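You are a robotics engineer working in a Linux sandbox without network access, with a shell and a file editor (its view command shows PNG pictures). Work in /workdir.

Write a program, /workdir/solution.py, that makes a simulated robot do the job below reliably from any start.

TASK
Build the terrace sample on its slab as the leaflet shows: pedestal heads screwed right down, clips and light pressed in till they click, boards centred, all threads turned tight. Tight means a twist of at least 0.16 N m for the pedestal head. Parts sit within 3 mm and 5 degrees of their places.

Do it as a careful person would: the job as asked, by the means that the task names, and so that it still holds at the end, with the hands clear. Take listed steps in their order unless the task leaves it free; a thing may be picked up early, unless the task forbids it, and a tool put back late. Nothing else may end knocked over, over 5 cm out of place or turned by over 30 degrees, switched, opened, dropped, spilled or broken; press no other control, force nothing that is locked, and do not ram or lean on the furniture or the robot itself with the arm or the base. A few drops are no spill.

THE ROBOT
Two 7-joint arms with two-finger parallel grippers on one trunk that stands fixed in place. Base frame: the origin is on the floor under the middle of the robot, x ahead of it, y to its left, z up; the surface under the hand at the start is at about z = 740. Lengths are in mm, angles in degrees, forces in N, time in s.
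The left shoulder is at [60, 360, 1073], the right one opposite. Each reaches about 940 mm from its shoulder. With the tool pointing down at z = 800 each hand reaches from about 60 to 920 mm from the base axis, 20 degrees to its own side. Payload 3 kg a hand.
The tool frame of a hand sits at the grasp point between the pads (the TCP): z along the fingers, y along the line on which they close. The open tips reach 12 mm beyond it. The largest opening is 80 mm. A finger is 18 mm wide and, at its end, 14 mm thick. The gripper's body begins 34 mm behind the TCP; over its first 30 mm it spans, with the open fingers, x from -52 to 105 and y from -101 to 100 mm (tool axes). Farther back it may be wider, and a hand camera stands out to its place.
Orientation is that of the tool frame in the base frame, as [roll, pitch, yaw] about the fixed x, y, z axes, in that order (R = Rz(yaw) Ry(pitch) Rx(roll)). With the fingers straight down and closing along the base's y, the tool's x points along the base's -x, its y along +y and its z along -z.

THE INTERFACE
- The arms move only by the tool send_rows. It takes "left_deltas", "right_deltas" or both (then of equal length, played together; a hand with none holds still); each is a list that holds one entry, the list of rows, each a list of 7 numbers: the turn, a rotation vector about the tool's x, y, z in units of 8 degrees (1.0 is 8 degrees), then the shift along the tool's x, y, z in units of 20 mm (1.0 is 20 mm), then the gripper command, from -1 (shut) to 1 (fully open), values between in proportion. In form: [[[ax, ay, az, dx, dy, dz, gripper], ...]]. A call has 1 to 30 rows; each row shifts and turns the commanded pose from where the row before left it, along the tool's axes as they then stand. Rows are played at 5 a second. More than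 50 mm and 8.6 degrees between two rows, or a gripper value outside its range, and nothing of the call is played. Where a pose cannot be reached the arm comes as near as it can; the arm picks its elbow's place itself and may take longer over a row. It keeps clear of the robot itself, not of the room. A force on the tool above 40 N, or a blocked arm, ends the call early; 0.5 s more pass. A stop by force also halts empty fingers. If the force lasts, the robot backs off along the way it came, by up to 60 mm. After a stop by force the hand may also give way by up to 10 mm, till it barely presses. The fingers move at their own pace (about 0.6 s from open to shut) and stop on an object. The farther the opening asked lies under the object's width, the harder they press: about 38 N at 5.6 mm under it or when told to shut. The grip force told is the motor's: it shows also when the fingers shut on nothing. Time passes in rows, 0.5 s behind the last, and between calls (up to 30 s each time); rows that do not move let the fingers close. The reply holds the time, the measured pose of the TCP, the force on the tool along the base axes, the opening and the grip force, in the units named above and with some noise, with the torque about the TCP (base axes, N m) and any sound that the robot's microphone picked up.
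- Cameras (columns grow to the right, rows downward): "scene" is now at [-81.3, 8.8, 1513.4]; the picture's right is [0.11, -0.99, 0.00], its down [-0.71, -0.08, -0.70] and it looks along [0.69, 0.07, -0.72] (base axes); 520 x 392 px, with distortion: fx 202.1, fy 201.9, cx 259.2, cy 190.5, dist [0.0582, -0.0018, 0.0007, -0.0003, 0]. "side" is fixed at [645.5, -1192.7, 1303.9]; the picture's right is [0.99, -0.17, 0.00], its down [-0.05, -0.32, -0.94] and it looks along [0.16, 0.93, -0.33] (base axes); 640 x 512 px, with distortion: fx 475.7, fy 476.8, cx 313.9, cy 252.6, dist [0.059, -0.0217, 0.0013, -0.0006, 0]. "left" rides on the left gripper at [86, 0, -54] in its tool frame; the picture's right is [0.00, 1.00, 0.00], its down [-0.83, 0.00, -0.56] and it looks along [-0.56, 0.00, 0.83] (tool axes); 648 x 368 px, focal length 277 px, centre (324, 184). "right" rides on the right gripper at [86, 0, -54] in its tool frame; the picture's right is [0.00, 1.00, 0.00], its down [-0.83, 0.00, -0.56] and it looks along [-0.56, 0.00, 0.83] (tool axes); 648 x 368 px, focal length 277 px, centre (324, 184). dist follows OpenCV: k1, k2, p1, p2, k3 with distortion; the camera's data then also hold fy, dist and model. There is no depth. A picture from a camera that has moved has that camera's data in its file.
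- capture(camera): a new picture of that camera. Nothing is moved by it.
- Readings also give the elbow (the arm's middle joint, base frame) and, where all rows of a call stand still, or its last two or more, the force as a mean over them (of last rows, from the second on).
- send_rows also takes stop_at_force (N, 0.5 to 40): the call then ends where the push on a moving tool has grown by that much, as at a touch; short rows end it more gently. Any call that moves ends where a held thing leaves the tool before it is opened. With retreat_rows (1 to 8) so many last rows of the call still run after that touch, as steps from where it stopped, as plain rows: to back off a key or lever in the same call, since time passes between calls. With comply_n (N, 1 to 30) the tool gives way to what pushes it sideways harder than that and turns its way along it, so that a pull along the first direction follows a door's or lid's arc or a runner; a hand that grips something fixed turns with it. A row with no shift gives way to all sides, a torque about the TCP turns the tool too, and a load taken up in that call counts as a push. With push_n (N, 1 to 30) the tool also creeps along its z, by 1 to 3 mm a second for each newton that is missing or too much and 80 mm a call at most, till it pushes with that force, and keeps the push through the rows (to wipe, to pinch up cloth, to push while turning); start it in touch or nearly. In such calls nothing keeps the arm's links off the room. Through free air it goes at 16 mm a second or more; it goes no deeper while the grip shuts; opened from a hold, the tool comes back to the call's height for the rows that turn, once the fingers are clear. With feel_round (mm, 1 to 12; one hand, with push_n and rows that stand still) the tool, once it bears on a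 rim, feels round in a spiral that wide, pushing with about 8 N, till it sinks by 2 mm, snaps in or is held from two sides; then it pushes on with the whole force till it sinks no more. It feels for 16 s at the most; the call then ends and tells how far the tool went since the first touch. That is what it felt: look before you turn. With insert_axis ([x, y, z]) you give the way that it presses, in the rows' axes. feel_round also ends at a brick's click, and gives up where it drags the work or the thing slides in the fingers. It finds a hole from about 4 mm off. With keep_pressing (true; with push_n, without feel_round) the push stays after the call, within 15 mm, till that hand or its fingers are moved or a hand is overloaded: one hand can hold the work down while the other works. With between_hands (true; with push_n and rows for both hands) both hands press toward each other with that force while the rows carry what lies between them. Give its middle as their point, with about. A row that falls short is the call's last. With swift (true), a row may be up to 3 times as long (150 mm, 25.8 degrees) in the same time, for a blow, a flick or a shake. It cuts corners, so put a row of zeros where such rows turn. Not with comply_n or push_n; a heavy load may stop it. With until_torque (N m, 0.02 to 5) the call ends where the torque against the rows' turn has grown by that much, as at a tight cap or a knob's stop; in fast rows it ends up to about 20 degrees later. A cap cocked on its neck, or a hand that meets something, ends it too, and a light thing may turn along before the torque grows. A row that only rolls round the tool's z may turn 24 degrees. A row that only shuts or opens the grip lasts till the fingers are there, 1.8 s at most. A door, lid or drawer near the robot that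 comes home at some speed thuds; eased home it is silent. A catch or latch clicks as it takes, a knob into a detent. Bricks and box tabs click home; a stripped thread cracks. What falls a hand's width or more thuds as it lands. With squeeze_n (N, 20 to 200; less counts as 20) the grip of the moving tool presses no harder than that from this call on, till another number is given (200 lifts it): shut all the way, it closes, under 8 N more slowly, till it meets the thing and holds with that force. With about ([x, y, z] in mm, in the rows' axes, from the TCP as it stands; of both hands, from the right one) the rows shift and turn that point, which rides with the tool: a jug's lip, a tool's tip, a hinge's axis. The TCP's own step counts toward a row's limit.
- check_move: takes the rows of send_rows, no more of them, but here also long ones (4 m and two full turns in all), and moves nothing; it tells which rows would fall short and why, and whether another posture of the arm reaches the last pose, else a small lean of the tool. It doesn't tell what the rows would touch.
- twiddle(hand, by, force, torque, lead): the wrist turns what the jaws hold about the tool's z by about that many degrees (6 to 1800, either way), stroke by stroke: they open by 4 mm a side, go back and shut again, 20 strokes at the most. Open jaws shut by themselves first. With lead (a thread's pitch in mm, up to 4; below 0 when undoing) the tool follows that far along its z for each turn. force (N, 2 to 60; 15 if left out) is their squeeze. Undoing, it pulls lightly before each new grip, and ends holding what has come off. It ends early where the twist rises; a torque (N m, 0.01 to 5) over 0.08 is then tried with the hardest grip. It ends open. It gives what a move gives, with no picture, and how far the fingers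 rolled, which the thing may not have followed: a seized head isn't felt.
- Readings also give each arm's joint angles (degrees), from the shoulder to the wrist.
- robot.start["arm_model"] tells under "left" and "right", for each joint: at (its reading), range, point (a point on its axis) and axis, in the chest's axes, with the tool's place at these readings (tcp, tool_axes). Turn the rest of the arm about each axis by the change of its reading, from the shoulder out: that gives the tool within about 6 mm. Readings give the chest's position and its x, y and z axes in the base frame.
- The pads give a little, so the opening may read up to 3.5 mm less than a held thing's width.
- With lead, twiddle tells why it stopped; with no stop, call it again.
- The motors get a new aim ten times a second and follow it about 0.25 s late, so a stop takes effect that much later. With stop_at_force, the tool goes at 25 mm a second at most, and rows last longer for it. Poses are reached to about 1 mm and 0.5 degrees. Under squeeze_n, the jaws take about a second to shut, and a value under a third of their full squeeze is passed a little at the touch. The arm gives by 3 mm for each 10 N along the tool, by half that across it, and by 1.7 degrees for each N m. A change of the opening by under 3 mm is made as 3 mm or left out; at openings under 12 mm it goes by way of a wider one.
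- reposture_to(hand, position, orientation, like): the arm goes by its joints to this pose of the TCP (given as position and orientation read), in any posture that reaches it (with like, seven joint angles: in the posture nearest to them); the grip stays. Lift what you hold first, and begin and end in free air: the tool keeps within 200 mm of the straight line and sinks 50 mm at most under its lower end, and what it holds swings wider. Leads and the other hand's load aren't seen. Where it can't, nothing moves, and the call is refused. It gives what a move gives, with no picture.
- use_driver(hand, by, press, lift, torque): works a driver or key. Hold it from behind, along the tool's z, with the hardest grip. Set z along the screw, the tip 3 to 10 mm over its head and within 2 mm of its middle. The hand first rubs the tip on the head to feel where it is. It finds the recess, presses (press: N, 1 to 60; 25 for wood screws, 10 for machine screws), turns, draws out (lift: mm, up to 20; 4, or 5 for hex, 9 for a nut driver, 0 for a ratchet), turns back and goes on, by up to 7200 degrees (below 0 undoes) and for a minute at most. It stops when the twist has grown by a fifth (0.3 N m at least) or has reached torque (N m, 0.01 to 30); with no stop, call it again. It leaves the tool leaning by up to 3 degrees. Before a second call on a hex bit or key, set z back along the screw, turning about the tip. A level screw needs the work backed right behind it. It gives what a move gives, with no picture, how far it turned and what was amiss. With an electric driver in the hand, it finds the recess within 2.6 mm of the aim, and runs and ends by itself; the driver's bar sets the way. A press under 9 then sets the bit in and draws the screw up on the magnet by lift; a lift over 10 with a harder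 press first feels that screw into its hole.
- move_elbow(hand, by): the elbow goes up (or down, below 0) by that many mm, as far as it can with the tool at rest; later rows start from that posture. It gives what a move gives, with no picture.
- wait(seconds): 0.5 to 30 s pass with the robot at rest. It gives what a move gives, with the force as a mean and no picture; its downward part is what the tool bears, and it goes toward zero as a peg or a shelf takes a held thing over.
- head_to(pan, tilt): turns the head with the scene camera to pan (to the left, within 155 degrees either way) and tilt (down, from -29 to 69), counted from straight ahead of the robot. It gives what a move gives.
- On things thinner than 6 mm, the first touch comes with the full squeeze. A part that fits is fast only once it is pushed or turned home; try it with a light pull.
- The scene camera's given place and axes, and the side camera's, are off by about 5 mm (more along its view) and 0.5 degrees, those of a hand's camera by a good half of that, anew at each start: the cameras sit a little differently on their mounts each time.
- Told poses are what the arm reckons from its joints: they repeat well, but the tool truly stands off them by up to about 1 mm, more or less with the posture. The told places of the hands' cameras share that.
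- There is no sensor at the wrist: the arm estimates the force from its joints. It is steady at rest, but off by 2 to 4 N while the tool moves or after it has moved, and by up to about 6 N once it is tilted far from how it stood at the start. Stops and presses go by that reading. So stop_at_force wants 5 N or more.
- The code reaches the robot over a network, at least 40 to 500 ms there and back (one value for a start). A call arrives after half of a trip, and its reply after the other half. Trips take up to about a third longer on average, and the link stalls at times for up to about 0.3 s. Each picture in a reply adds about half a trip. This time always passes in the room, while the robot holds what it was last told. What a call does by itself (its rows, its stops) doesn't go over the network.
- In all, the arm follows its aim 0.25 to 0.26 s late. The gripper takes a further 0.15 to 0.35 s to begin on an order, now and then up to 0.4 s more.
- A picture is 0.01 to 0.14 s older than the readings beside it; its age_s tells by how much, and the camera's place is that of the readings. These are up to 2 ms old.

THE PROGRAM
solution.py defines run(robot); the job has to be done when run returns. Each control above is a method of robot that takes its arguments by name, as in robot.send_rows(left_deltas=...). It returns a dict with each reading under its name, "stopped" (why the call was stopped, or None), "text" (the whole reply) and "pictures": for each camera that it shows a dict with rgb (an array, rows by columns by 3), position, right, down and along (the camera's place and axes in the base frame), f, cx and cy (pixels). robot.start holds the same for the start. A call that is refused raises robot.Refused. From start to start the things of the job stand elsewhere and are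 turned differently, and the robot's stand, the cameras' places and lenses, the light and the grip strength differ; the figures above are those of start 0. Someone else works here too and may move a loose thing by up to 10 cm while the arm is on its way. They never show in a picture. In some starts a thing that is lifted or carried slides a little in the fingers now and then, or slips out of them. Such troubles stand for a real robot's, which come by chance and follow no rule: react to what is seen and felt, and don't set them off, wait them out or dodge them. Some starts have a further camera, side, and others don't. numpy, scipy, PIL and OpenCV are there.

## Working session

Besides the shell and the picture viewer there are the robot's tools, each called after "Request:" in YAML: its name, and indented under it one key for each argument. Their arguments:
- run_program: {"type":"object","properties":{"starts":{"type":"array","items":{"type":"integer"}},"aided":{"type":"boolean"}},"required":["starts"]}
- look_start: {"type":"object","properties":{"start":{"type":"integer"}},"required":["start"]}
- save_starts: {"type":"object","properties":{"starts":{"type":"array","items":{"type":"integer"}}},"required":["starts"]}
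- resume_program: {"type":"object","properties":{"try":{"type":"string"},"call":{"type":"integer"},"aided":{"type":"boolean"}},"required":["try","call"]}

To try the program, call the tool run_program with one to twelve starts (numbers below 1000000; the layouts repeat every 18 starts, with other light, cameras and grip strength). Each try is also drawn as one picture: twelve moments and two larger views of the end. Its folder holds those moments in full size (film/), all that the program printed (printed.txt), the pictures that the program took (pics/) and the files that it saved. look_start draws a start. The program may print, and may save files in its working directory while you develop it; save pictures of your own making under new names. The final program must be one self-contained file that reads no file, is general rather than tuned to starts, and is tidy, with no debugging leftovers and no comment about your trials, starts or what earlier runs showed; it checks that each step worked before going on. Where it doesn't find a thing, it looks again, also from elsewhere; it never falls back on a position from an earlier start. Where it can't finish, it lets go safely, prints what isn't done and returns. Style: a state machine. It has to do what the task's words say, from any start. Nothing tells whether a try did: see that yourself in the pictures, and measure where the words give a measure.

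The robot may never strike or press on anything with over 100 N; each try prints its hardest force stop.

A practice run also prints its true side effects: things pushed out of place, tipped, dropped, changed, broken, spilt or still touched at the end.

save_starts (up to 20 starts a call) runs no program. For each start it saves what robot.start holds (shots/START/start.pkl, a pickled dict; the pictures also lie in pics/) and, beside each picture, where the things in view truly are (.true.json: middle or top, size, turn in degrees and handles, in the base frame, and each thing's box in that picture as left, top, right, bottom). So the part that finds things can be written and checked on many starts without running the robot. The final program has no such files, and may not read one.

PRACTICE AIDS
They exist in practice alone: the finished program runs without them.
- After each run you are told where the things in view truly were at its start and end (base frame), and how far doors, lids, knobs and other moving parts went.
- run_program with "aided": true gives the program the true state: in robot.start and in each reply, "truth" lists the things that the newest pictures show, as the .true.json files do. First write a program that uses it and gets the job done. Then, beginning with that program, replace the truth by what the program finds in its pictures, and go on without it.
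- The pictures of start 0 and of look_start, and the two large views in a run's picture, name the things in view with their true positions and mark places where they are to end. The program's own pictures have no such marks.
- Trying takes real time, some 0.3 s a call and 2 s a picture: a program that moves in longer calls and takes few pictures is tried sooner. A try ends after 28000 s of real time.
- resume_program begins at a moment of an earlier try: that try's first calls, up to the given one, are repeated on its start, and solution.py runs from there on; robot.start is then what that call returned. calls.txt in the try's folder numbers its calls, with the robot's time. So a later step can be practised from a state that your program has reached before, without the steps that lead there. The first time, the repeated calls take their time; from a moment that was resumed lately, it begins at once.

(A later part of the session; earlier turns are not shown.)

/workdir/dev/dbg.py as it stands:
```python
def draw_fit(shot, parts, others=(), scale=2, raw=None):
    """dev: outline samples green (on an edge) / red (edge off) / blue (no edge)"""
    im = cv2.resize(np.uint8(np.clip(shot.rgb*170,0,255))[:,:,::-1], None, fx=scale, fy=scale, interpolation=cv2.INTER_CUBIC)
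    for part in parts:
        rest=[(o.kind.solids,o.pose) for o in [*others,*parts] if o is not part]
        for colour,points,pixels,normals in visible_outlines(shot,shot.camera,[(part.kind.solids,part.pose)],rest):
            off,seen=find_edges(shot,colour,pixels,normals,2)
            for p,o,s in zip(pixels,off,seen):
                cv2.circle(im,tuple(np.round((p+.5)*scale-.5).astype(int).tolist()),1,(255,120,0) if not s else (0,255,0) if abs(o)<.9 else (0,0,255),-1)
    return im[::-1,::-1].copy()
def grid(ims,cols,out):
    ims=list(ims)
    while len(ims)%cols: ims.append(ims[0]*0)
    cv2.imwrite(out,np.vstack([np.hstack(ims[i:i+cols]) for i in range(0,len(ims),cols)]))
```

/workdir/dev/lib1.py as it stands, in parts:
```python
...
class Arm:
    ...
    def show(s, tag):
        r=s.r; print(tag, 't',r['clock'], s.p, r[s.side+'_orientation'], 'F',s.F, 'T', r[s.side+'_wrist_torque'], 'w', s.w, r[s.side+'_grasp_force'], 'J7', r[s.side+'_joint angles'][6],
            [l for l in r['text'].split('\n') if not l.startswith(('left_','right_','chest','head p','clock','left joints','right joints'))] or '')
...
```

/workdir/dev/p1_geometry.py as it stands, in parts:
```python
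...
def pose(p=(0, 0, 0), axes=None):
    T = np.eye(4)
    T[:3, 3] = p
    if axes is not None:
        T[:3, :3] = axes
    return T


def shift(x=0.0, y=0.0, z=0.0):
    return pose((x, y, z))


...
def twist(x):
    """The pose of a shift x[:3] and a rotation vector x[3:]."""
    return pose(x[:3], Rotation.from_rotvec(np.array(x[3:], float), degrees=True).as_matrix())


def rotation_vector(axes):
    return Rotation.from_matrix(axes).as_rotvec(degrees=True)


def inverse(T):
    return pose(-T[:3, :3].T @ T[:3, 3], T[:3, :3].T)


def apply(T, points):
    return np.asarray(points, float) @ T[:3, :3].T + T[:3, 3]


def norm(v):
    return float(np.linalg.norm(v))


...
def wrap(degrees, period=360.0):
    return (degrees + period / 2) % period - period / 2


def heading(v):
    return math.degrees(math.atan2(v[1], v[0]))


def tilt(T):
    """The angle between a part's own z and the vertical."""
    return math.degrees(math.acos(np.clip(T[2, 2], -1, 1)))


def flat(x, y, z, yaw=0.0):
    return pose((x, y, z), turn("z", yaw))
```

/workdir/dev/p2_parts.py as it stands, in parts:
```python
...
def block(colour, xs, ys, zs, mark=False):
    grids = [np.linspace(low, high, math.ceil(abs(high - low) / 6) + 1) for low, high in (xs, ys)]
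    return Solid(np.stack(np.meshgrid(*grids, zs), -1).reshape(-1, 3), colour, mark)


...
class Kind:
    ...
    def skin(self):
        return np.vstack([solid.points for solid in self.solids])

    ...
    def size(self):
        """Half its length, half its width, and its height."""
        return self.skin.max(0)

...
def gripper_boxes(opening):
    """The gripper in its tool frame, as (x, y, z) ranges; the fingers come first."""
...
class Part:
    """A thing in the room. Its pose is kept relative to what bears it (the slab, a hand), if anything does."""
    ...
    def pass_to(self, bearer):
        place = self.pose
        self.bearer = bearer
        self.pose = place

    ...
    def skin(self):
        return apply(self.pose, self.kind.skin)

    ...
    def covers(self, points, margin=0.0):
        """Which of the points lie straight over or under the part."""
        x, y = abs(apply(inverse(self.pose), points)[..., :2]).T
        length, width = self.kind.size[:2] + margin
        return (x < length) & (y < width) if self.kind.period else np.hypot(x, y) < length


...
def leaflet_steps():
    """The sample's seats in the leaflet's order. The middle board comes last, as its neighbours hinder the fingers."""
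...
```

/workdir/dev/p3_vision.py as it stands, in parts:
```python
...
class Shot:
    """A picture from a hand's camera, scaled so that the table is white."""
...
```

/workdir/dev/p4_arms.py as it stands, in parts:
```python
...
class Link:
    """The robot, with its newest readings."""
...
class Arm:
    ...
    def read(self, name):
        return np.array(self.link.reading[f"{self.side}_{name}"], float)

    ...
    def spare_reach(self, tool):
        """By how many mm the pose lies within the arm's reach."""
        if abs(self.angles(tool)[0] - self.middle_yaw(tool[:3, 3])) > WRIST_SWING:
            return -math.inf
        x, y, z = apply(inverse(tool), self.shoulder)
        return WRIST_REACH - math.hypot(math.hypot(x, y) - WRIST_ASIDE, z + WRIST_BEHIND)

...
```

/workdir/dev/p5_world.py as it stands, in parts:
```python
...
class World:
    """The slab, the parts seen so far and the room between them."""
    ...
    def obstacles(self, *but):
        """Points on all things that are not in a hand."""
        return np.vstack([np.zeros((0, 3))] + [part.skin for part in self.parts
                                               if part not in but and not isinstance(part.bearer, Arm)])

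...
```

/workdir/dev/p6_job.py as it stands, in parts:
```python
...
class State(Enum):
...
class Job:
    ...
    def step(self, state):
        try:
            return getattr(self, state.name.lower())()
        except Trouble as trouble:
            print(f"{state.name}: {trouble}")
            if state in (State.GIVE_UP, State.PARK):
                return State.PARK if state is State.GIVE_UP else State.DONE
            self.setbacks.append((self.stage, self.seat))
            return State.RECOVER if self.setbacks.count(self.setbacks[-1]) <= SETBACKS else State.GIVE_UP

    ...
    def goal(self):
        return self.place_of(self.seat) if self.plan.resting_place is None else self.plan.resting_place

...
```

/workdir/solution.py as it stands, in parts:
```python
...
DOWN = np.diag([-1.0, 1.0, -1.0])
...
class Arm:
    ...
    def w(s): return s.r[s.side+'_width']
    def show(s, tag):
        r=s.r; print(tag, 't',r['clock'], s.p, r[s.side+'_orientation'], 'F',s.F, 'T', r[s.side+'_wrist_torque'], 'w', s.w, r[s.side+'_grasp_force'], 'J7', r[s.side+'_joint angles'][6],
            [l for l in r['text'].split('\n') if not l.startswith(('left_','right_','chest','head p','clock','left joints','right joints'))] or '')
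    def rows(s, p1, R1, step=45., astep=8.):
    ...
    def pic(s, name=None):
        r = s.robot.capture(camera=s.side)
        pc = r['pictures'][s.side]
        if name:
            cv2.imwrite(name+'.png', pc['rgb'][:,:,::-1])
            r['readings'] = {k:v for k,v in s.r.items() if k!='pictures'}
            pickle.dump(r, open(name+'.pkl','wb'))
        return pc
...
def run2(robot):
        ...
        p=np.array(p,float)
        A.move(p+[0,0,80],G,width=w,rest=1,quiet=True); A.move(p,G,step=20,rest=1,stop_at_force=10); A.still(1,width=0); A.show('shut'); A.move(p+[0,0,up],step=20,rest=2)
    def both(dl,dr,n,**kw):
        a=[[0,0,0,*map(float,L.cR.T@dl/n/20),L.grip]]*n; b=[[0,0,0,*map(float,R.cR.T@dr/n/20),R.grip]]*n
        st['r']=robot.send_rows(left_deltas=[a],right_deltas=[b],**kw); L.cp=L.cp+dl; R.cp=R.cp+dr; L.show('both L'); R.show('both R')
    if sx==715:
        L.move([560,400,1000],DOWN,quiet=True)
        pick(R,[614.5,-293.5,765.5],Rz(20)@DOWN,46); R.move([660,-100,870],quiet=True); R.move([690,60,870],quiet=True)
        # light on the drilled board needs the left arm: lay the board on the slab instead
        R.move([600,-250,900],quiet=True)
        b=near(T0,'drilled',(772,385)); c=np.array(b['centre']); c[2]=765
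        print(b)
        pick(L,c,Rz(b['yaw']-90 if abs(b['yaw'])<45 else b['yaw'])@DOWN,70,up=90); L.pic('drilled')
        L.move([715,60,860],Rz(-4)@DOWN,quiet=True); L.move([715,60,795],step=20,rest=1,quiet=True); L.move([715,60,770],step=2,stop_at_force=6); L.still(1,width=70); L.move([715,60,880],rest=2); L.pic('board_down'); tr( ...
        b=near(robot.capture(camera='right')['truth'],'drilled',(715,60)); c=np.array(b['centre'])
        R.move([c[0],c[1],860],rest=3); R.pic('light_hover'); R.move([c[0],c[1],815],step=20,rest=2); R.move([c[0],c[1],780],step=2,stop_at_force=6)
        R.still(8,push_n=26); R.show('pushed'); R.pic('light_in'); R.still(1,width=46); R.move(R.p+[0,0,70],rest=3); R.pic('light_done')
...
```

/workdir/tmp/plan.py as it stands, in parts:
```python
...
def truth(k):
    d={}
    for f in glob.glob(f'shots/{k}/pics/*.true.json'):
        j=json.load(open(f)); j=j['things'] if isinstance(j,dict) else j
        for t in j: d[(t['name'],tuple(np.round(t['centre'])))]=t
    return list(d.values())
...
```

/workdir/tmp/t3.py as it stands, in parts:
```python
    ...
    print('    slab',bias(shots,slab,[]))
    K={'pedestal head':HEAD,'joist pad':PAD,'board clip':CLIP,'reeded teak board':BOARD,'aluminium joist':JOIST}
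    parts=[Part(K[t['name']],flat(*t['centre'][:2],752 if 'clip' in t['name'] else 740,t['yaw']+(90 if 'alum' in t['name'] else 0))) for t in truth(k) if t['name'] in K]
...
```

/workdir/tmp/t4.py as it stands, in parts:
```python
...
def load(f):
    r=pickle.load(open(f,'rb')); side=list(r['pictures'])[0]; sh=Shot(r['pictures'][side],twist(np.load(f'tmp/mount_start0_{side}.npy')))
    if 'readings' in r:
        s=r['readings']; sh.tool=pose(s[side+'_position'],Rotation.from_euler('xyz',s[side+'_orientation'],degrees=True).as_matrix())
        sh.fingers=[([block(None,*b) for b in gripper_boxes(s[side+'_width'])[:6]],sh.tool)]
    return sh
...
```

```bash
cd /workdir; cat > dev/w_log.py <<'EOF'


# ================= dev wrapper =================
import sys, io, pickle, time, traceback, base64, zlib, os
np.set_printoptions(precision=1, suppress=True, linewidth=220)
KINDS = {k.name: k for k in (SLAB, BORE, *LOOSE_KINDS)}
TRUE_NAME = {'slab': 'pedestal slab', 'head': 'pedestal head', 'pad': 'joist pad', 'joist': 'aluminium joist', 'clip': 'board clip',
             'board': 'reeded teak', 'drilled board': 'drilled teak', 'light': 'light', 'holder': 'holder'}
DEV = dict(calls=0, truth=[], shots=0, state=None, job=None, rec=[])


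class Spy:
    def __init__(self, robot):
        self._r = robot; self.start = robot.start; self.Refused = robot.Refused

    def send_rows(self, **k):
        DEV['calls'] += 1
        r = self._r.send_rows(**k)
        extra = [l[:110] for l in r['text'].split('\n') if not l.startswith(('left_', 'right_', 'chest', 'head p', 'clock', 'left joints', 'right joints', 'stops so far'))]
        for side in ('left', 'right'):
            if side + '_deltas' in k:
                LOG2.write(f"  {DEV['calls']} {DEV['state']} t{r['clock']} {side[0]} n{len(k[side+'_deltas'][0])} {r[side+'_position']} {r[side+'_orientation']} F{r[side+'_force']} Tz{r[side+'_wrist_torque'][2]} w{r[side+'_width']} {extra or ''}\n")
        if extra and not all('asked' in e or 'snap' in e for e in extra): print('    !', DEV['calls'], extra)
        return r

    def capture(self, camera):
        DEV['calls'] += 1
        r = self._r.capture(camera=camera)
        DEV['truth'] = r.get('truth', [])
        job = DEV['job']; pic = dict(r['pictures'][camera]); pic['rgb'] = cv2.imencode('.png', pic['rgb'])[1].tobytes()
        arm = job.arms[camera == 'right']
        DEV['rec'].append(dict(call=DEV['calls'], state=DEV['state'], side=camera, pic=pic, truth=DEV['truth'], mount=arm.mount, width=arm.width, tool=arm.pose,
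                               seat=job.seats.index(job.seat) if job.seat else None, table=job.world.table,
                               part=job.world.parts.index(job.plan.part) if job.plan and job.plan.part in job.world.parts else None,
                               parts=[(p.kind.name, p.pose, 'arm' if isinstance(p.bearer, Arm) else 'slab' if p.bearer else None) for p in job.world.parts]))
        return r


def versus(part):
    c = [t for t in DEV['truth'] if TRUE_NAME[part.kind.name] in t['name'] and ('holder' in t['name']) == (part.kind is HOLDER)]
    if not c: return f'{part.kind.name} {part.at} (no truth)'
    s = part.skin; mid = (s.max(0) + s.min(0)) / 2
    t = min(c, key=lambda t: norm(t['centre'] - mid))
    yaw = f" dyaw {wrap(heading(part.pose[:, 0]) - t['yaw'], 90):.1f}" if part.kind.period else ''
    return f"{part.kind.name} {part.at} err {mid - t['centre']}{yaw} tilt {tilt(part.pose):.1f}/{t['tilt']}"


class Saver(pickle.Pickler):
    def persistent_id(self, o):
        if isinstance(o, Kind): return ('kind', o.name)
        if isinstance(o, Link): return ('link', '')
        if isinstance(o, Shot): return ('none', '')
        if isinstance(o, State): return ('state', o.name)
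        if isinstance(o, type) and o.__name__ in ('Arm', 'World', 'Part', 'Seat', 'Plan', 'Hold'): return ('class', o.__name__)


def save_job(job):
    f = io.BytesIO(); Saver(f).dump({k: v for k, v in job.__dict__.items()}); return f.getvalue()


def load_job(job, data):
    class Loader(pickle.Unpickler):
        def persistent_load(self, pid):
            return {'kind': lambda n: KINDS[n], 'link': lambda n: job.link, 'none': lambda n: None, 'state': lambda n: State[n], 'class': lambda n: globals()[n]}[pid[0]](pid[1])
    job.__dict__.update(Loader(io.BytesIO(data)).load())


_fit = fit
def fit(shots, part, others, slack, *a, **k):
    r = _fit(shots, part, others, slack, *a, **k)
    d = inverse(part.pose) @ r.pose
    LOG2.write(f"      fit {part.kind.name} at {part.at} moved {d[:3, 3]} {rotation_vector(d[:3, :3])} {r.count}/{r.expected}={r.share:.2f}\n")
    return r


def run(robot):
    global LOG2
    out = sys.stdout; sys.stdout = open('log.txt', 'w', buffering=1); LOG2 = open('log2.txt', 'w', buffering=1)
    saves = {}
    try:
        state = State.FIND_SLAB
        if RESUME:
            DEV['calls'], name, data = pickle.loads(zlib.decompress(base64.b64decode(RESUME)))
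            job = Job.__new__(Job); job.link = Link(Spy(robot)); load_job(job, data); state = State[name]
        else:
            job = Job(Spy(robot))
        DEV['job'] = job
        while state is not State.DONE:
            DEV['state'] = state.name; c0 = time.process_time()
            saves[DEV['calls'], state.name] = save_job(job)
            if STOP(job, state): break
            LOG2.write(f'{state.name}\n'); n = DEV['calls']; shots = len(DEV['rec'])
            new = job.step(state)
            line = f"[{n}] t{job.link.reading['clock']:.0f} {state.name}>{new.name} cpu{time.process_time() - c0:.1f}"
            p = job.plan
            if state is State.CHOOSE and p: line += f" seat{job.seats.index(job.seat)} {p.arm.side} {p.part.kind.name} {p.part.at} {p.hold} turn {p.turn} cost {p.cost:.0f} {'RELAY' if p.resting_place is not None else ''}"
            elif len(DEV['rec']) > shots:
                if p and state not in (State.SEARCH, State.DRAG): line += ' ' + versus(p.part)
                if p and p.arm.load: line += f' inhand {p.part.local[:3, 3]} {rotation_vector((p.part.local @ pose(axes=DOWN))[:3, :3])}'
                if job.world.slab and state is not State.SIGHT: line += ' | ' + versus(job.world.slab)
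            if state in (State.LOWER, State.PRESS) and p and p.arm.load: line += f" off {p.part.at - job.goal[:3, 3]} F{p.arm.read('force')}"
            if state is State.GRASP: line += f' w{p.arm.width}'
            if state is State.CALIBRATE: line += ''.join(f' {a.side} {a.mount[:3, 3]} {np.round(rotation_vector(a.mount[:3, :3]) * 10)}' for a in job.arms)
            if state in (State.SURVEY, State.SEARCH): line += ' ' + ' '.join(f'{q.kind.name}{np.int32(q.at)}' for q in job.world.parts if q.bearer is None)
            if state not in (State.RELEASE,): print(line)
            state = new
    except Exception:
        traceback.print_exc(file=sys.stdout)
    finally:
        sys.stdout.close(); sys.stdout = out; LOG2.close()
        pickle.dump(DEV['rec'], open('shots.pkl', 'wb')); pickle.dump(saves, open('saves.pkl', 'wb'))
        lines = open('log.txt').read().splitlines()
        print(len(lines), 'log lines; last:', lines[-1][:150]); print('\n'.join(l[:120] for l in lines if l[:1].isupper())[:600])
EOF
cat > dev/build.py <<'EOF'
import sys, glob, pickle, zlib, base64
# build.py final | dev [STOP expression] | resume RUN CALL STATE [STOP expression]
src = ''.join(open(f).read() for f in sorted(glob.glob('/workdir/dev/p[0-9]_*.py')))
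mode = sys.argv[1]; out = '/workdir/solution.py'
if mode != 'final':
    resume = None; rest = sys.argv[2:]
    if mode == 'resume':
        saves = pickle.load(open(f'/workdir/runs/{rest[0]}/saves.pkl', 'rb')); key = int(rest[1]), rest[2]
        resume = base64.b64encode(zlib.compress(pickle.dumps((*key, saves[key])))).decode(); rest = rest[3:]
    src += open('/workdir/dev/w_log.py').read() + f'\nRESUME = {resume!r}\nSTOP = lambda job, state: {rest[0] if rest else False}\n'
    if mode == 'mock': out = '/workdir/tmp/mock_solution.py'
open(out, 'w').write(src); print(out, len(src.splitlines()), 'lines')
EOF
cat > dev/mock.py <<'EOF'
"""Crude kinematic stand-in for the robot, to shake out logic errors: mock.py LAYOUT"""
import sys, os, pickle, json, glob
import numpy as np
sys.path.insert(0, '/workdir/tmp'); os.chdir('/workdir')
from plan import truth
import mock_solution as S
from mock_solution import *
RGB = dict(dark=(35,35,35), strip=(30,30,30), hole=(20,20,20), lens=(235,235,225), red=(150,35,25), blue=(30,70,160), yellow=(200,165,40), green=(50,110,105), wood=(140,95,65), tan=(190,160,110))
PLAIN = dict(slab=(125,125,120), joist=(150,150,155), light=(100,100,100))
class Mock:
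    class Refused(Exception): pass
    def __init__(s, k):
        s.start = pickle.load(open(f'shots/{k}/start.pkl', 'rb')); s.r = dict(s.start); s.t = 0; s.w = World(); s.rng = np.random.default_rng(k)
        K = {'pedestal slab': SLAB, 'pedestal head': HEAD, 'joist pad': PAD, 'reeded teak board': BOARD, 'drilled teak board': DRILLED, 'aluminium joist': JOIST}
        T = truth(k); clips = sorted((np.array(t['centre']) for t in T if t['name'] == 'board clip'), key=lambda c: -c[1])
        for t in T:
            if t['name'] in K:
                kind = K[t['name']]; s.w.parts.append(Part(kind, flat(*t['centre'][:2], 740, t['yaw'] + (90 if kind in (SLAB, JOIST) else 0))))
        s.w.slab = next(p for p in s.w.parts if p.kind is SLAB)
        yaw = heading(clips[1] - clips[0]); H = flat(*clips[0][:2], 740, yaw) @ shift(72, 21)
        s.w.parts.append(Part(HOLDER, H))
        s.holes = [H @ shift(x, y, 12) for x in (-72, -24, 24) for y in (-21, 21)]
        s.w.parts += [Part(CLIP, h) for h in s.holes] + [Part(LIGHT, H @ shift(70, 0, 12))]
        class L: reading = s.r
        s.arms = {side: Arm(L, side) for side in ('left', 'right')}; s.held = dict(left=None, right=None); s.seats = leaflet_steps(); s.tz = 0; s.f = 0
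        s.start['pictures'] = {side: s.capture(side)['pictures'][side] for side in s.arms}
    def floor(s, p):
        for q in s.seats:
            if q.kind is p.kind and (q.on is None or q.on.part):
                P = (q.on.part if q.on else s.w.slab).pose @ q.local; d = (inverse(P) @ p.pose)[:3, 3]
                if p.kind in (BOARD, DRILLED): d[0] = 0
                if norm(d[:2]) < 2.7: q.part = p; return P[2, 3] + (getattr(p, 'left', 11.5) if p.kind is HEAD else 2 * (p.kind.clicks and not getattr(p, 'home', 0))), q
        pts = s.w.obstacles(p, *[h for h in s.held.values() if h]); pts = pts[p.covers(pts, 3 if p.kind.clicks else -1)]
        return pts[:, 2].max(initial=740), None
    def send_rows(s, stop_at_force=None, until_torque=None, squeeze_n=None, **deltas):
        text, stopped = [], None
        n = len(next(iter(deltas.values()))[0]); assert 0 < n <= 30
        for i in range(n):
            s.t += 0.2
            for key, rows in deltas.items():
                side = key.split('_')[0]; a = s.arms[side]; row = np.array(rows[0][i]); p = s.held[side]; old = a.pose
                assert norm(row[3:6]) * 20 <= 50 and (norm(row[:3]) * 8 <= 8.6 or (norm(row[:2]) < 1e-4 and abs(row[2]) <= 3)), row
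                a.aim = a.aim @ twist([*row[3:6] * 20, *row[:3] * 8]); new = a.aim; want = 40 * (row[6] + 1); width = want; s.f = 0
                if a.spare_reach(new) < -8: text.append(f'{side} hand out of reach {a.spare_reach(new):.0f}'); new = a.aim = old
                if p and want > p.grip:
                    if p.kind is not SLAB:
                        z, q = s.floor(p)
                        if p.at[2] - z > 2: print('   mock: fell', p.kind.name, round(p.at[2] - z, 1))
                        p.pose = flat(*p.at[:2], z, heading(p.pose[:, 0])); p.pass_to(s.w.slab if q else None)
                    p = s.held[side] = None
                if not p and want < a.width - 1:
                    for q in s.w.parts:
                        for at, g in ([((-88, y, 30), 41.8) for y in (80, -80)] if q.kind is SLAB else [((0, 0, q.kind.size[2] / 2), q.kind.width)]):
                            x, y, z = apply(inverse(new) @ q.pose, at)
                            if g > want and abs(x) < 9 and abs(y) < (a.width - g) / 2 + 2 and -6 < z < 18:
                                p = s.held[side] = q; q.grip = g
                                if q.kind is not SLAB: q.pose = pose(-y * new[:3, 1] * (1, 1, 0)) @ q.pose
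                                q.rel = getattr(q, 'rel', {}); q.rel[side] = inverse(new) @ q.pose
                if p:
                    width = p.grip
                    if p.kind is HEAD and p.bearer:
                        p.left = getattr(p, 'left', 11.5) - row[2] * 8 / 90; s.tz = 0
                        if p.left <= 0:
                            p.left = 0; s.tz = 0.7
                            if until_torque: stopped = 'torque asked'
                        p.pose = flat(*p.at[:2], s.floor(p)[0])
                    else:
                        p.pose = new @ p.rel[side]
                        if p.kind is not SLAB:
                            z, q = s.floor(p); depth = z - p.at[2]
                            if depth > 0.3:
                                s.f = 2 * depth
                                if s.f > 15 and q and p.kind.clicks and not getattr(p, 'home', 0): p.home = 1; text.append('heard: snap'); depth -= 2
                                new = shift(z=depth) @ new; p.pose = new @ p.rel[side]
                                if stop_at_force and depth > 1.5: stopped = 'force asked'; a.aim = new
                                elif s.f > 40: stopped = f'load collision {p.kind.name} {p.at}'; a.aim = new
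                else: s.tz = 0
                for q in s.w.parts:
                    if q not in s.held.values() and not (q.bearer and s.w.slab in s.held.values()) and norm(q.at - new[:3, 3]) < 330:
                        pts = apply(inverse(new), q.skin)[:, None]; B = gripper_boxes(width); deep = np.minimum(pts - B[..., 0], B[..., 1] - pts).min(2).max()
                        if deep > 0.5:
                            way = (new - old)[:3, 3]
                            if stop_at_force and way[2] < 0: stopped = 'force asked'; a.aim = new; print('   mock: touched', q.kind.name, new[:3, 3])
                            elif q.kind.period and abs(way[2]) < 0.1 and norm(way) < 6: q.pose = pose(way * (0.55 if q.kind is JOIST else 1)) @ q.pose
                            elif abs(way[2]) > 10: print('   mock: COLLISION', q.kind.name, new[:3, 3], round(deep, 1))
                s.r.update({f'{side}_position': list(np.round(new[:3, 3], 1)), f'{side}_orientation': list(np.round(Rotation.from_matrix(new[:3, :3]).as_euler('xyz', degrees=True), 1)),
                            f'{side}_width': width, f'{side}_force': [0, 0, s.f], f'{side}_wrist_torque': [0, 0, s.tz]})
            if stopped: break
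        s.t += 0.8 + (1 if squeeze_n else 0)
        return dict(s.r, clock=round(s.t, 1), stopped=stopped, text='\n'.join(text + [stopped] * bool(stopped)) or 'clock')
    def capture(s, camera):
        a = s.arms[camera]; C = a.pose @ a.camera_seat; im = np.full((368 * 2, 648 * 2, 3), 190, np.uint8)
        pieces = [(apply(p.pose, d.points), RGB[d.colour] if d.colour else PLAIN[p.kind.name]) for p in s.w.parts for d in p.kind.solids]
        pieces += [(apply(a.pose, block(None, *b).points), (200, 200, 200)) for b in gripper_boxes(a.width)[:8]]
        for pts, c in sorted(pieces, key=lambda q: q[0][:, 2].max()):
            q = apply(inverse(C), pts); q = q[q[:, 2] > 20]
            if len(q) > 3: cv2.fillConvexPoly(im, cv2.convexHull(np.int32(16 * (2 * ((324, 184) + 277.1 * q[:, :2] / q[:, 2:]) - 0.5))), c, shift=4)
        im = cv2.resize(im, (648, 368), interpolation=cv2.INTER_AREA)
        T = [dict(name=TRUE_NAME[p.kind.name], centre=(p.skin.max(0) + p.skin.min(0)) / 2, yaw=heading(p.pose[:, 0]), tilt=round(tilt(p.pose))) for p in s.w.parts]
        return dict(truth=T, pictures={camera: dict(rgb=im, position=C[:3, 3], right=C[:3, 0], down=C[:3, 1], along=C[:3, 2], f=277.1, cx=324., cy=184.)})
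for k in map(int, sys.argv[1:]):
    os.chdir('/workdir'); m = Mock(k); os.makedirs(f'tmp/mock{k}', exist_ok=True); os.chdir(f'tmp/mock{k}'); DEV.update(calls=0, rec=[]); print('layout', k); S.run(m)
EOF
python3 dev/build.py mock; time python3 dev/mock.py 0; head -60 tmp/mock0/log.txt | cut -c1-250
```

```text
/workdir/tmp/mock_solution.py 1466 lines
layout 0
155 log lines; last: [458] t815 PARK>DONE cpu0.1
GRASP: the jaws didn't close on the board
GRASP: the jaws didn't close on the board
GRASP: the jaws didn't close on the board
GRASP: the jaws didn't close on the board
GRASP: the jaws didn't close on the board
GRASP: the jaws didn't close on the board
GRASP: the jaws didn't close on the board
Not done: board, board, drilled board, light
[0] t0 FIND_SLAB>CALIBRATE cpu3.7
[0] t23 CALIBRATE>SURVEY cpu1.5 | slab [715.  60. 740.] err [ 0. -0. -0.] dyaw 0.0 tilt 0.0/0 left [-0.  -0.2  0.1] [-0.  0.  0.] right [-0.  -0.2  0.2] [-0.  0. -0.]
[14] t31 SURVEY>DRAW_SLAB cpu10.4 | slab [715.  60. 740.] err [ 0. -0. -0.] dyaw 0.0 tilt 0.0/0 slab[715  59 739] holder[ 595 -217  740] head[ 790 -139  740] head[ 704 -135  740] head[ 702 -211  740] head[ 784 -213  740] pad[ 709 -285  740] pad[ 722 
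[19] t56 DRAW_SLAB>CHOOSE cpu1.1 | slab [690.  60. 740.] err [ 0. -0.  0.] dyaw 0.0 tilt 0.0/0
[31] t56 CHOOSE>SIGHT cpu0.8 seat0 left head [ 704.8 -135.2  740. ] Hold(tips=12, roll=0, pitch=-12, cost=12) turn 315 cost 12 
[31] t64 SIGHT>GRASP cpu0.7 head [ 704.8 -134.8  740.1] err [-0.2  0.2  0.1] tilt 0.0/0
[34] t71 GRASP>CARRY cpu0.3 w50.0
[38] t74 CARRY>LOWER cpu0.3 head [783.4 133.7 847.8] err [-0.3  0.1 -0. ] tilt 0.1/0 inhand [ 4.   0.  25.5] [ 0.  11.9 -0. ] | slab [689.9  60.  740. ] err [-0.1  0.  -0. ] dyaw 0.0 tilt 0.0/0
[40] t79 LOWER>RELEASE cpu0.1 off [-0.   0.  11.4] F[0. 0. 5.]
[44] t134 SCREW>CHECK cpu1.5
[67] t136 CHECK>CHOOSE cpu0.3 head [783.3 133.8 778. ] err [-0.1  0.1  0. ] tilt 0.0/0 | slab [689.9  60.1 740. ] err [-0.1  0.1  0. ] dyaw 0.0 tilt 0.0/0
[69] t136 CHOOSE>SIGHT cpu0.2 seat1 right head [ 702.9 -210.6  740.1] Hold(tips=12, roll=0, pitch=0, cost=0) turn 15 cost 2 
[69] t142 SIGHT>GRASP cpu0.6 head [ 702.8 -211.1  740.2] err [-0.2 -0.1  0.2] tilt 0.0/0
[72] t150 GRASP>CARRY cpu0.2 w50.0
[76] t153 CARRY>LOWER cpu0.3 head [772.1 -25.8 847.8] err [-0.3 -0.2  0. ] tilt 0.1/0 inhand [ 0.1  0.  24.2] [-0.  -0.1  0. ] | slab [689.9  59.9 740.1] err [-0.1 -0.1  0.1] dyaw 0.0 tilt 0.0/0
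[78] t157 LOWER>RELEASE cpu0.1 off [-0.   0.  11.4] F[0.  0.  4.8]
[82] t213 SCREW>CHECK cpu1.7
[105] t217 CHECK>CHOOSE cpu0.4 head [772.1 -26.1 778.2] err [-0.3 -0.1  0.2] tilt 0.0/0 | slab [689.9  59.8 740.2] err [-0.1 -0.2  0.2] dyaw 0.0 tilt 0.0/0
[107] t217 CHOOSE>SIGHT cpu0.1 seat2 right head [ 784.6 -213.1  740.2] Hold(tips=12, roll=0, pitch=0, cost=0) turn 30 cost 1 
[107] t220 SIGHT>GRASP cpu0.5 head [ 784.8 -213.1  740.3] err [-0.2 -0.1  0.3] tilt 0.0/0
[109] t228 GRASP>CARRY cpu0.3 w50.0
[113] t232 CARRY>LOWER cpu0.4 head [607.6 145.7 847.9] err [-0.2 -0.2  0. ] tilt 0.1/0 inhand [-0.   0.  24.1] [ 0.  -0.1  0. ] | slab [690.   60.1 739.9] err [ 0.   0.1 -0.1] dyaw 0.0 tilt 0.0/0
[115] t236 LOWER>RELEASE cpu0.1 off [ 0.   0.1 11.7] F[0.  0.  5.5]
[119] t292 SCREW>CHECK cpu1.5
[142] t296 CHECK>CHOOSE cpu0.3 head [607.8 146.  777.9] err [-0.3 -0.1 -0.1] tilt 0.0/0 | slab [690.1  60.1 739.9] err [ 0.1  0.1 -0.1] dyaw 0.0 tilt 0.0/0
[144] t296 CHOOSE>SIGHT cpu0.0 seat3 right head [ 790.7 -139.4  740.2] Hold(tips=12, roll=0, pitch=0, cost=0) turn 45 cost 1 
[144] t300 SIGHT>GRASP cpu0.2 head [ 790.8 -139.2  740.3] err [-0.2 -0.2  0.3] tilt 0.0/0
[146] t307 GRASP>CARRY cpu0.2 w50.0
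[150] t311 CARRY>LOWER cpu0.4 head [596.7 -13.6 847.7] err [-0.3 -0.2  0.1] tilt 0.1/0 inhand [-0.1 -0.  24.3] [-0. -0.  0.] | slab [690.   59.8 740.1] err [-0.  -0.2  0.1] dyaw -0.0 tilt 0.0/0
[152] t315 LOWER>RELEASE cpu0.1 off [-0.1  0.1 11.4] F[0.  0.  4.6]
[156] t371 SCREW>CHECK cpu1.4
[179] t375 CHECK>CHOOSE cpu0.3 head [596.6 -13.8 778.1] err [-0.3 -0.1  0.1] tilt 0.0/0 | slab [689.9  59.9 740.1] err [-0.1 -0.1  0.1] dyaw 0.0 tilt 0.0/0
[181] t375 CHOOSE>SIGHT cpu0.7 seat4 right pad [ 798.7 -399.9  740. ] Hold(tips=1.5, roll=0, pitch=0, cost=0) turn 0 cost 1 RELAY
[181] t379 SIGHT>GRASP cpu0.3 pad [ 798.8 -400.   740.1] err [-0.2 -0.   0.1] tilt 0.0/0
[183] t386 GRASP>CARRY cpu0.0 w39.0
[187] t390 CARRY>LOWER cpu0.3 pad [689.7  59.8 824.9] err [-0.3 -0.1  0. ] tilt 0.1/0 inhand [ 0.2 -0.  13.9] [-0.  -0.1  0. ] | slab [690.2  59.9 739.8] err [ 0.2 -0.1 -0.2] dyaw -0.0 tilt 0.0/0
[189] t396 LOWER>RELEASE cpu0.3 off [ 0.  -0.1 -0.1] F[0. 0. 6.]
[194] t399 CHOOSE>SIGHT cpu0.5 seat4 left pad [689.9  59.9 755.1] Hold(tips=1.5, roll=0, pitch=0, cost=0) turn 330 cost 0 
[194] t407 SIGHT>GRASP cpu0.3 pad [690.   60.  755.2] err [-0.2  0.1  0.2] tilt 0.0/0
[197] t414 GRASP>CARRY cpu0.1 w39.0
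[201] t416 CARRY>LOWER cpu0.3 pad [783.5 133.6 874.1] err [-0.4  0.1  0.1] tilt 0.1/0 inhand [ 0.1  0.  13.6] [-0.  -0.1 -0. ] | slab [690.   60.  740.1] err [-0.   0.   0.1] dyaw 0.1 tilt 0.0/0
[203] t422 LOWER>RELEASE cpu0.2 off [ 0.  0. -0.] F[0. 0. 6.]
[208] t427 CHECK>CHOOSE cpu0.2 pad [783.3 133.8 804.4] err [-0.3  0.1  0.1] tilt 0.0/0 | slab [690.   60.1 740.1] err [-0.   0.1  0.1] dyaw 0.0 tilt 0.0/0
[210] t427 CHOOSE>SIGHT cpu0.1 seat5 right pad [ 723.  -404.   740.1] Hold(tips=1.5, roll=0, pitch=0, cost=0) turn 0 cost 1 
[210] t433 SIGHT>GRASP cpu0.3 pad [ 722.7 -404.   740.2] err [-0.3 -0.   0.2] tilt 0.0/0
[213] t440 GRASP>CARRY cpu0.0 w39.0
[217] t443 CARRY>LOWER cpu0.3 pad [772.2 -25.9 874.2] err [-0.3 -0.2  0.1] tilt 0.1/0 inhand [ 0.2 -0.  13.2] [-0.  -0.1  0. ] | slab [690.   59.8 740. ] err [-0.  -0.2  0. ] dyaw 0.0 tilt 0.0/0
[219] t449 LOWER>RELEASE cpu0.2 off [ 0.1 -0.1  0.1] F[0.  0.  6.5]
[224] t454 CHECK>CHOOSE cpu0.2 pad [772.2 -26.1 804.4] err [-0.3 -0.2  0.1] tilt 0.0/0 | slab [689.9  59.8 740.1] err [-0.1 -0.2  0.1] dyaw 0.0 tilt 0.0/0
[226] t454 CHOOSE>SIGHT cpu0.1 seat6 right pad [ 783.5 -301.4  740.3] Hold(tips=1.5, roll=0, pitch=0, cost=0) turn 0 cost 0 
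[226] t458 SIGHT>GRASP cpu0.4 pad [ 783.6 -301.   740.4] err [-0.4 -0.   0.4] tilt 0.0/0
[228] t464 GRASP>CARRY cpu0.1 w39.0
[232] t468 CARRY>LOWER cpu0.3 pad [607.5 145.5 874.3] err [-0.3 -0.3  0.1] tilt 0.1/0 inhand [ 0.3 -0.  13.6] [ 0.  -0.1  0. ] | slab [690.1  60.1 739.9] err [ 0.1  0.1 -0.1] dyaw 0.0 tilt 0.0/0
[234] t474 LOWER>RELEASE cpu0.2 off [-0.2 -0.1  0.2] F[0.  0.  6.1]
[239] t479 CHECK>CHOOSE cpu0.3 pad [607.9 146.1 804.2] err [-0.1 -0.2 -0.1] tilt 0.0/0 | slab [690.1  60.1 739.9] err [ 0.1  0.1 -0.1] dyaw -0.0 tilt 0.0/0
[241] t479 CHOOSE>SIGHT cpu0.1 seat7 right pad [ 710.  -286.1  740.3] Hold(tips=1.5, roll=0, pitch=0, cost=0) turn 0 cost 1 
[241] t483 SIGHT>GRASP cpu0.4 pad [ 709.7 -286.   740.3] err [-0.3 -0.   0.3] tilt 0.0/0
[243] t489 GRASP>CARRY cpu0.1 w39.0
[247] t492 CARRY>LOWER cpu0.4 pad [596.7 -13.6 874.1] err [-0.4 -0.2  0.1] tilt 0.2/0 inhand [ 0.5 -0.  13.8] [ 0.  0. -0.] | slab [690.   59.8 740.1] err [-0.  -0.2  0.1] dyaw -0.0 tilt 0.0/0
[249] t498 LOWER>RELEASE cpu0.3 off [0.1 0.1 0.1] F[0. 0. 6.]
real	1m15.725s
user	1m15.000s
sys	0m0.804s
```

```bash
cd /workdir; sed -n '61,125p' tmp/mock0/log.txt | grep -v -E "CHECK|GRASP>CARRY" | cut -c1-200 | tail -42; grep -A8 -m1 "^GRASP" <(sed -n '/fit board/,$p' tmp/mock0/log2.txt | tail -60) | cut -c1-200
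```

```text
[278] t550 CARRY>LOWER cpu0.4 joist [690.1  60.1 882.1] err [-0.   0.  -0.2] dyaw 0.0 tilt 0.0/0 inhand [-0.  -0.  22.1] [0. 0. 0.] | slab [690.3  60.  739.9] err [ 0.3  0.  -0.1] dyaw 0.0 tilt 0.0/0
[280] t555 LOWER>RELEASE cpu0.2 off [ 0.1 -0.1 -0.1] F[0.  0.  5.7]
[287] t561 CHOOSE>SIGHT cpu0.4 seat10 left clip [ 563.2 -149.9  752. ] Hold(tips=2, roll=0, pitch=0, cost=0) turn 330 cost 1 
[287] t563 SIGHT>GRASP cpu0.3 clip [ 562.9 -149.9  752. ] err [-0.1  0.1  0. ] tilt 0.0/0
[293] t573 CARRY>LOWER cpu0.3 clip [761.4 135.3 906.6] err [-0.6  0.2  0.2] tilt 0.2/0 inhand [ 0.3 -0.  13.8] [ 0.  -0.2  0. ] | slab [690.2  60.1 739.9] err [ 0.2  0.1 -0.1] dyaw -0.0 tilt 0.0/0
[295] t578 LOWER>PRESS cpu0.1 off [ 0.1 -0.1  2.2] F[0.  0.  5.9]
[298] t582 PRESS>RELEASE cpu0.0 off [-1.   0.3  0.2] F[0. 0. 0.]
[306] t586 CHOOSE>SIGHT cpu0.3 seat11 left clip [ 604.2 -142.9  752.1] Hold(tips=2, roll=0, pitch=0, cost=0) turn 315 cost 0 
[306] t590 SIGHT>GRASP cpu0.4 clip [ 604.3 -142.8  752.2] err [-0.2  0.2  0.2] tilt 0.0/0
[312] t600 CARRY>LOWER cpu0.4 clip [695.6 140.  906.2] err [-0.6  0.2  0.2] tilt 0.2/0 inhand [ 0.7 -0.  13.9] [-0.  -0.2  0. ] | slab [690.2  60.1 739.9] err [ 0.2  0.1 -0.1] dyaw -0.0 tilt 0.0/0
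[314] t604 LOWER>PRESS cpu0.1 off [-0.  -0.   2.3] F[0.  0.  6.1]
[317] t608 PRESS>RELEASE cpu0.0 off [-1.   0.3  0.3] F[0. 0. 0.]
[325] t613 CHOOSE>SIGHT cpu0.2 seat12 right clip [ 612.3 -190.   752.2] Hold(tips=2, roll=0, pitch=0, cost=0) turn 15 cost 0 
[325] t619 SIGHT>GRASP cpu0.5 clip [ 612.2 -190.4  752.2] err [-0.2 -0.1  0.2] tilt 0.0/0
[332] t629 CARRY>LOWER cpu0.6 clip [630.  144.3 906.3] err [-0.4 -0.4  0.2] tilt 0.2/0 inhand [ 0.5 -0.  14. ] [-0.  -0.2  0. ] | slab [690.1  60.1 739.9] err [ 0.1  0.1 -0.1] dyaw 0.0 tilt 0.0/0
[334] t633 LOWER>PRESS cpu0.2 off [-0.  -0.   2.3] F[0.  0.  5.9]
[337] t637 PRESS>RELEASE cpu0.0 off [-0.9 -0.7  0.3] F[0. 0. 0.]
[345] t642 CHOOSE>SIGHT cpu0.1 seat13 right clip [ 570.9 -197.4  752.2] Hold(tips=2, roll=0, pitch=0, cost=0) turn 15 cost 0 
[345] t645 SIGHT>GRASP cpu0.3 clip [ 570.8 -197.4  752.2] err [-0.2 -0.1  0.2] tilt 0.0/0
[351] t655 CARRY>LOWER cpu0.4 clip [750.1 -24.5 906.1] err [-0.5 -0.3  0.2] tilt 0.1/0 inhand [ 0.1 -0.  13.8] [-0.  -0.1  0. ] | slab [690.1  59.9 740. ] err [ 0.1 -0.1 -0. ] dyaw 0.0 tilt 0.0/0
[353] t659 LOWER>PRESS cpu0.1 off [-0.1 -0.1  2.2] F[0.  0.  6.1]
[356] t664 PRESS>RELEASE cpu0.1 off [-1.5 -0.8  0.2] F[0. 0. 0.]
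[365] t669 CHOOSE>SIGHT cpu0.1 seat14 right clip [ 620.2 -237.6  752.1] Hold(tips=2, roll=0, pitch=0, cost=0) turn 30 cost 1 
[365] t672 SIGHT>GRASP cpu0.3 clip [ 620.3 -237.7  752.2] err [-0.2 -0.1  0.2] tilt 0.0/0
[371] t682 CARRY>LOWER cpu0.4 clip [684.5 -20.1 906.4] err [-0.5 -0.3  0.2] tilt 0.2/0 inhand [ 0.3 -0.1 13.9] [ 0.  -0.2  0. ] | slab [690.1  59.9 740. ] err [ 0.1 -0.1 -0. ] dyaw 0.0 tilt 0.0/0
[373] t686 LOWER>PRESS cpu0.2 off [-0.  -0.   2.3] F[0. 0. 6.]
[376] t691 PRESS>RELEASE cpu0.1 off [-1.3 -0.7  0.3] F[0. 0. 0.]
[385] t696 CHOOSE>SIGHT cpu0.1 seat15 right clip [ 579.  -244.8  752.2] Hold(tips=2, roll=0, pitch=0, cost=0) turn 345 cost 1 
[385] t699 SIGHT>GRASP cpu0.2 clip [ 578.8 -244.6  752.3] err [-0.3  0.   0.3] tilt 0.0/0
[391] t709 CARRY>LOWER cpu0.5 clip [618.8 -15.5 906.3] err [-0.6 -0.3  0.3] tilt 0.1/0 inhand [ 0.4 -0.  14. ] [-0.  -0.1 -0. ] | slab [690.   59.9 740. ] err [-0.  -0.1  0. ] dyaw 0.0 tilt 0.0/0
[393] t713 LOWER>PRESS cpu0.2 off [0.  0.  2.3] F[0. 0. 6.]
[396] t717 PRESS>RELEASE cpu0.1 off [-1.  -0.6  0.3] F[0. 0. 0.]
[404] t722 CHOOSE>SEARCH cpu0.0
[404] t736 SEARCH>CHOOSE cpu22.5 | slab [690.   59.8 740. ] err [-0.  -0.2  0. ] dyaw -0.0 tilt 0.0/0 slab[689  59 740] holder[ 595 -217  740] light[ 606 -286  752] drilled board[771 384 740] board[58
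[414] t736 CHOOSE>SIGHT cpu0.0 seat16 left board [588.8 442.  740. ] Hold(tips=8, roll=0.0, pitch=0.0, cost=0.0) turn 180 cost 6 
[414] t742 SIGHT>GRASP cpu0.2 board [589.  435.9 740.1] err [-0.  73.9  0.1] dyaw 0.0 tilt 0.0/0
GRASP: the jaws didn't close on the board
[417] t748 GRASP>RECOVER cpu0.1 w0.0
   mock: COLLISION board [589.3 435.9 772.5] 0.5
[420] t749 RECOVER>CHOOSE cpu0.0
[421] t749 CHOOSE>SIGHT cpu0.0 seat16 left board [589.  435.9 740.1] Hold(tips=13, roll=0.0, pitch=0.0, cost=3) turn 180 cost 24 
[421] t752 SIGHT>GRASP cpu0.2 board [589.  430.8 740.2] err [-0.  68.8  0.2] dyaw 0.0 tilt 0.0/0
GRASP
  430 GRASP t763.4 l n7 [np.float64(589.0), np.float64(437.0), np.float64(784.4)] [np.float64(-180.0), np.float64(-12.0), np.float64(-90.1)] F[0, 0, 0] Tz0 w67.0 
  431 GRASP t765.2 l n5 [np.float64(589.1), np.float64(432.2), np.float64(761.9)] [np.float64(-180.0), np.float64(-12.0), np.float64(-90.1)] F[0, 0, 0] Tz0 w67.0 
  432 GRASP t767.2 l n1 [np.float64(589.1), np.float64(432.2), np.float64(761.9)] [np.float64(-180.0), np.float64(-12.0), np.float64(-90.1)] F[0, 0, 0] Tz0 w0.0 
RECOVER
  433 RECOVER t768.8 l n4 [np.float64(589.0), np.float64(442.6), np.float64(810.8)] [np.float64(-180.0), np.float64(-12.0), np.float64(-90.1)] F[0, 0, 0] Tz0 w0.0 
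CHOOSE
SIGHT
  434 SIGHT t771.0 l n7 [np.float64(589.0), np.float64(370.9), np.float64(912.1)] [np.float64(-180.0), np.float64(-0.0), np.float64(-90.0)] F[0, 0, 0] Tz0 w67.0 
```

```bash
cd /workdir; cat > dev/replay.py <<'EOF'
"""helpers to replay recorded shots: exec this file"""
import glob, pickle, sys, time
exec(''.join(open(f).read() for f in sorted(glob.glob('/workdir/dev/p[1-5]_*.py'))) + open('/workdir/dev/dbg.py').read())
np.set_printoptions(precision=1, suppress=True, linewidth=200)
KINDS = {k.name: k for k in (SLAB, BORE, *LOOSE_KINDS)}
class Hand:
    pass
def records(run): return pickle.load(open((f'/workdir/runs/{run}' if not run.startswith('mock') else f'/workdir/tmp/{run}') + '/shots.pkl', 'rb'))
def restore(r):
    pic = dict(r['pic']); pic['rgb'] = cv2.imdecode(np.frombuffer(pic['rgb'], np.uint8), 1)
    sh = Shot(pic, r['mount']); sh.raw = pic['rgb']; sh.fingers = [([block(None, *b) for b in gripper_boxes(r['width'])[:8]], r['tool'])]
    w = World(); w.table = r['table']; arm = Arm.__new__(Arm); arm.__class__ = type('A', (Arm,), dict(pose=r['tool']))
    for name, P, b in r['parts']:
        p = Part(KINDS[name], P); w.parts.append(p)
        if name == 'slab': w.slab = p
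        if b: p.pass_to(arm if b == 'arm' else w.slab)
    return sh, w, (w.parts[r['part']] if r['part'] is not None else None)
def by_call(run, call): return next(r for r in records(run) if r['call'] >= call)
EOF
cat > dev/show.py <<'EOF'
# show.py RUN scale cols call... : recorded shots with the world as known before the shot drawn in
exec(open('/workdir/dev/replay.py').read())
R = records(sys.argv[1]); ims = []
for c in sys.argv[4:]:
    raw = c.endswith('r'); r = next(r for r in R if r['call'] >= int(c.rstrip('r'))); sh, w, p = restore(r)
    im = draw_fit(sh, [] if raw else w.parts, scale=float(sys.argv[2])); cv2.putText(im, f"{r['call']} {r['state']} {r['side']}", (4, 16), 0, .55, (0, 255, 255), 2); ims.append(im)
grid(ims, int(sys.argv[3]), '/workdir/tmp/v.png')
EOF
python3 dev/show.py mock0 1 2 16 19 407 410; grep "SURVEY>" tmp/mock0/log.txt; sed -n '/^SURVEY/,/^DRAW/p' tmp/mock0/log2.txt | grep -E "board|joist" | cut -c1-150
```

```text
[14] t31 SURVEY>DRAW_SLAB cpu10.4 | slab [715.  60. 740.] err [ 0. -0. -0.] dyaw 0.0 tilt 0.0/0 slab[715  59 739] holder[ 595 -217  740] head[ 790 -139  740] head[ 704 -135  740] head[ 702 -211  740] head[ 784 -213  740] pad[ 709 -285  740] pad[ 722 -404  740] pad[ 784 -300  739] pad[ 798 -399  740] joist[ 894 -252  739] joist[853 338 740] clip[ 579 -244  751] clip[ 620 -237  751] clip[ 571 -197  751] clip[ 612 -190  751] clip[ 563 -150  751] clip[ 604 -143  751] light[ 607 -286  751] drilled board[771 385 740]
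      fit joist at [ 894. -252.  740.] moved [ 0.9 -0.   0. ] [0.  0.  0.1] 164/172=0.95
      fit joist at [ 892.2 -245.2  740. ] moved [-1.7 -0.5  0. ] [ 0.   0.  -0.2] 148/173=0.86
      fit joist at [ 895.8 -258.8  740. ] moved [ 3.3 -0.   0. ] [0.  0.  0.1] 151/173=0.87
      fit joist at [852. 338. 740.] moved [-7.6  0.6  0. ] [ 0.   0.  -0.6] 82/94=0.87
      fit joist at [851.6 345.  740. ] moved [-7.3 -0.2  0. ] [ 0.   0.  -0.6] 75/90=0.83
      fit joist at [852.4 331.  740. ] moved [-7.3  1.2  0. ] [0.  0.  0.2] 89/100=0.89
      fit joist at [ 868. -260.  740.] moved [2.9 2.1 0. ] [0.  0.  0.2] 83/171=0.49
      fit joist at [ 866.2 -253.2  740. ] moved [6.6 2.1 0. ] [0.  0.  0.3] 81/171=0.47
      fit joist at [ 869.8 -266.8  740. ] moved [2.9 2.4 0. ] [0.  0.  0.2] 79/172=0.46
      fit joist at [ 920. -246.  740.] moved [-1.3 -2.7 -0. ] [ 0.  0. -0.] 63/172=0.37
      fit joist at [ 918.2 -239.2  740. ] moved [ 1.7 -2.6 -0. ] [ 0.   0.  -0.1] 65/170=0.38
      fit joist at [ 921.8 -252.8  740. ] moved [-2.  -2.6 -0. ] [0.  0.  0.1] 66/169=0.39
      fit joist at [852. 346. 740.] moved [-1.2 -0.1  0. ] [0.  0.  0.8] 22/22=1.00
      fit joist at [851.6 353.  740. ] moved [ 5.6 -0.7  0. ] [0.  0.  0.6] 20/20=1.00
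      fit joist at [852.4 339.  740. ] moved [0. 0. 0.] [0. 0. 0.] 0/3=0.00
      fit joist at [824. 346. 740.] moved [ 0.4 12.8  0.1] [0. 0. 1.] 35/106=0.33
      fit joist at [823.6 353.  740. ] moved [-1.8  5.9  0. ] [ 0.   0.  -4.2] 33/137=0.24
      fit joist at [824.4 339.  740. ] moved [ 1.2 13.4  0. ] [0.  0.  1.2] 51/101=0.50
      fit joist at [878. 348. 740.] moved [ -1.3 -21.4  -0.1] [0.  0.  2.3] 11/21=0.52
      fit joist at [877.6 355.  740. ] moved [-2.6 -3.6 -0. ] [0.  0.  1.1] 20/98=0.20
      fit joist at [878.4 341.  740. ] moved [0. 0. 0.] [0. 0. 0.] 0/4=0.00
      fit board at [578. 362. 740.] moved [0.  0.  0.1] [0.  0.  0.1] 30/207=0.14
      fit board at [762. 384. 740.] moved [-0.5  9.9  0.1] [ 0.   0.  -1.2] 55/83=0.66
      fit board at [662. 364. 740.] moved [-1.  -1.1  0.1] [0.  0.  0.9] 16/155=0.10
      fit board at [718. 372. 740.] moved [-1.   4.2 -0. ] [0.  0.  3.1] 12/114=0.11
      fit board at [694. 284. 740.] moved [-4.3 -0.3 -0. ] [ 0.   0.  -1.8] 13/110=0.12
      fit board at [620. 340. 740.] moved [-0.2  0.6  0. ] [ 0.   0.  -0.6] 8/169=0.05
      fit board at [712. 462. 740.] moved [0.  0.7 0. ] [ 0.   0.  -0.6] 7/103=0.07
      fit board at [698. 324. 740.] moved [ 2.1 -1.3  0. ] [0.  0.  0.2] 4/119=0.03
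      fit board at [626. 398. 740.] moved [-0.1 -1.2 -0. ] [ 0.   0.  -1.5] 5/161=0.03
```

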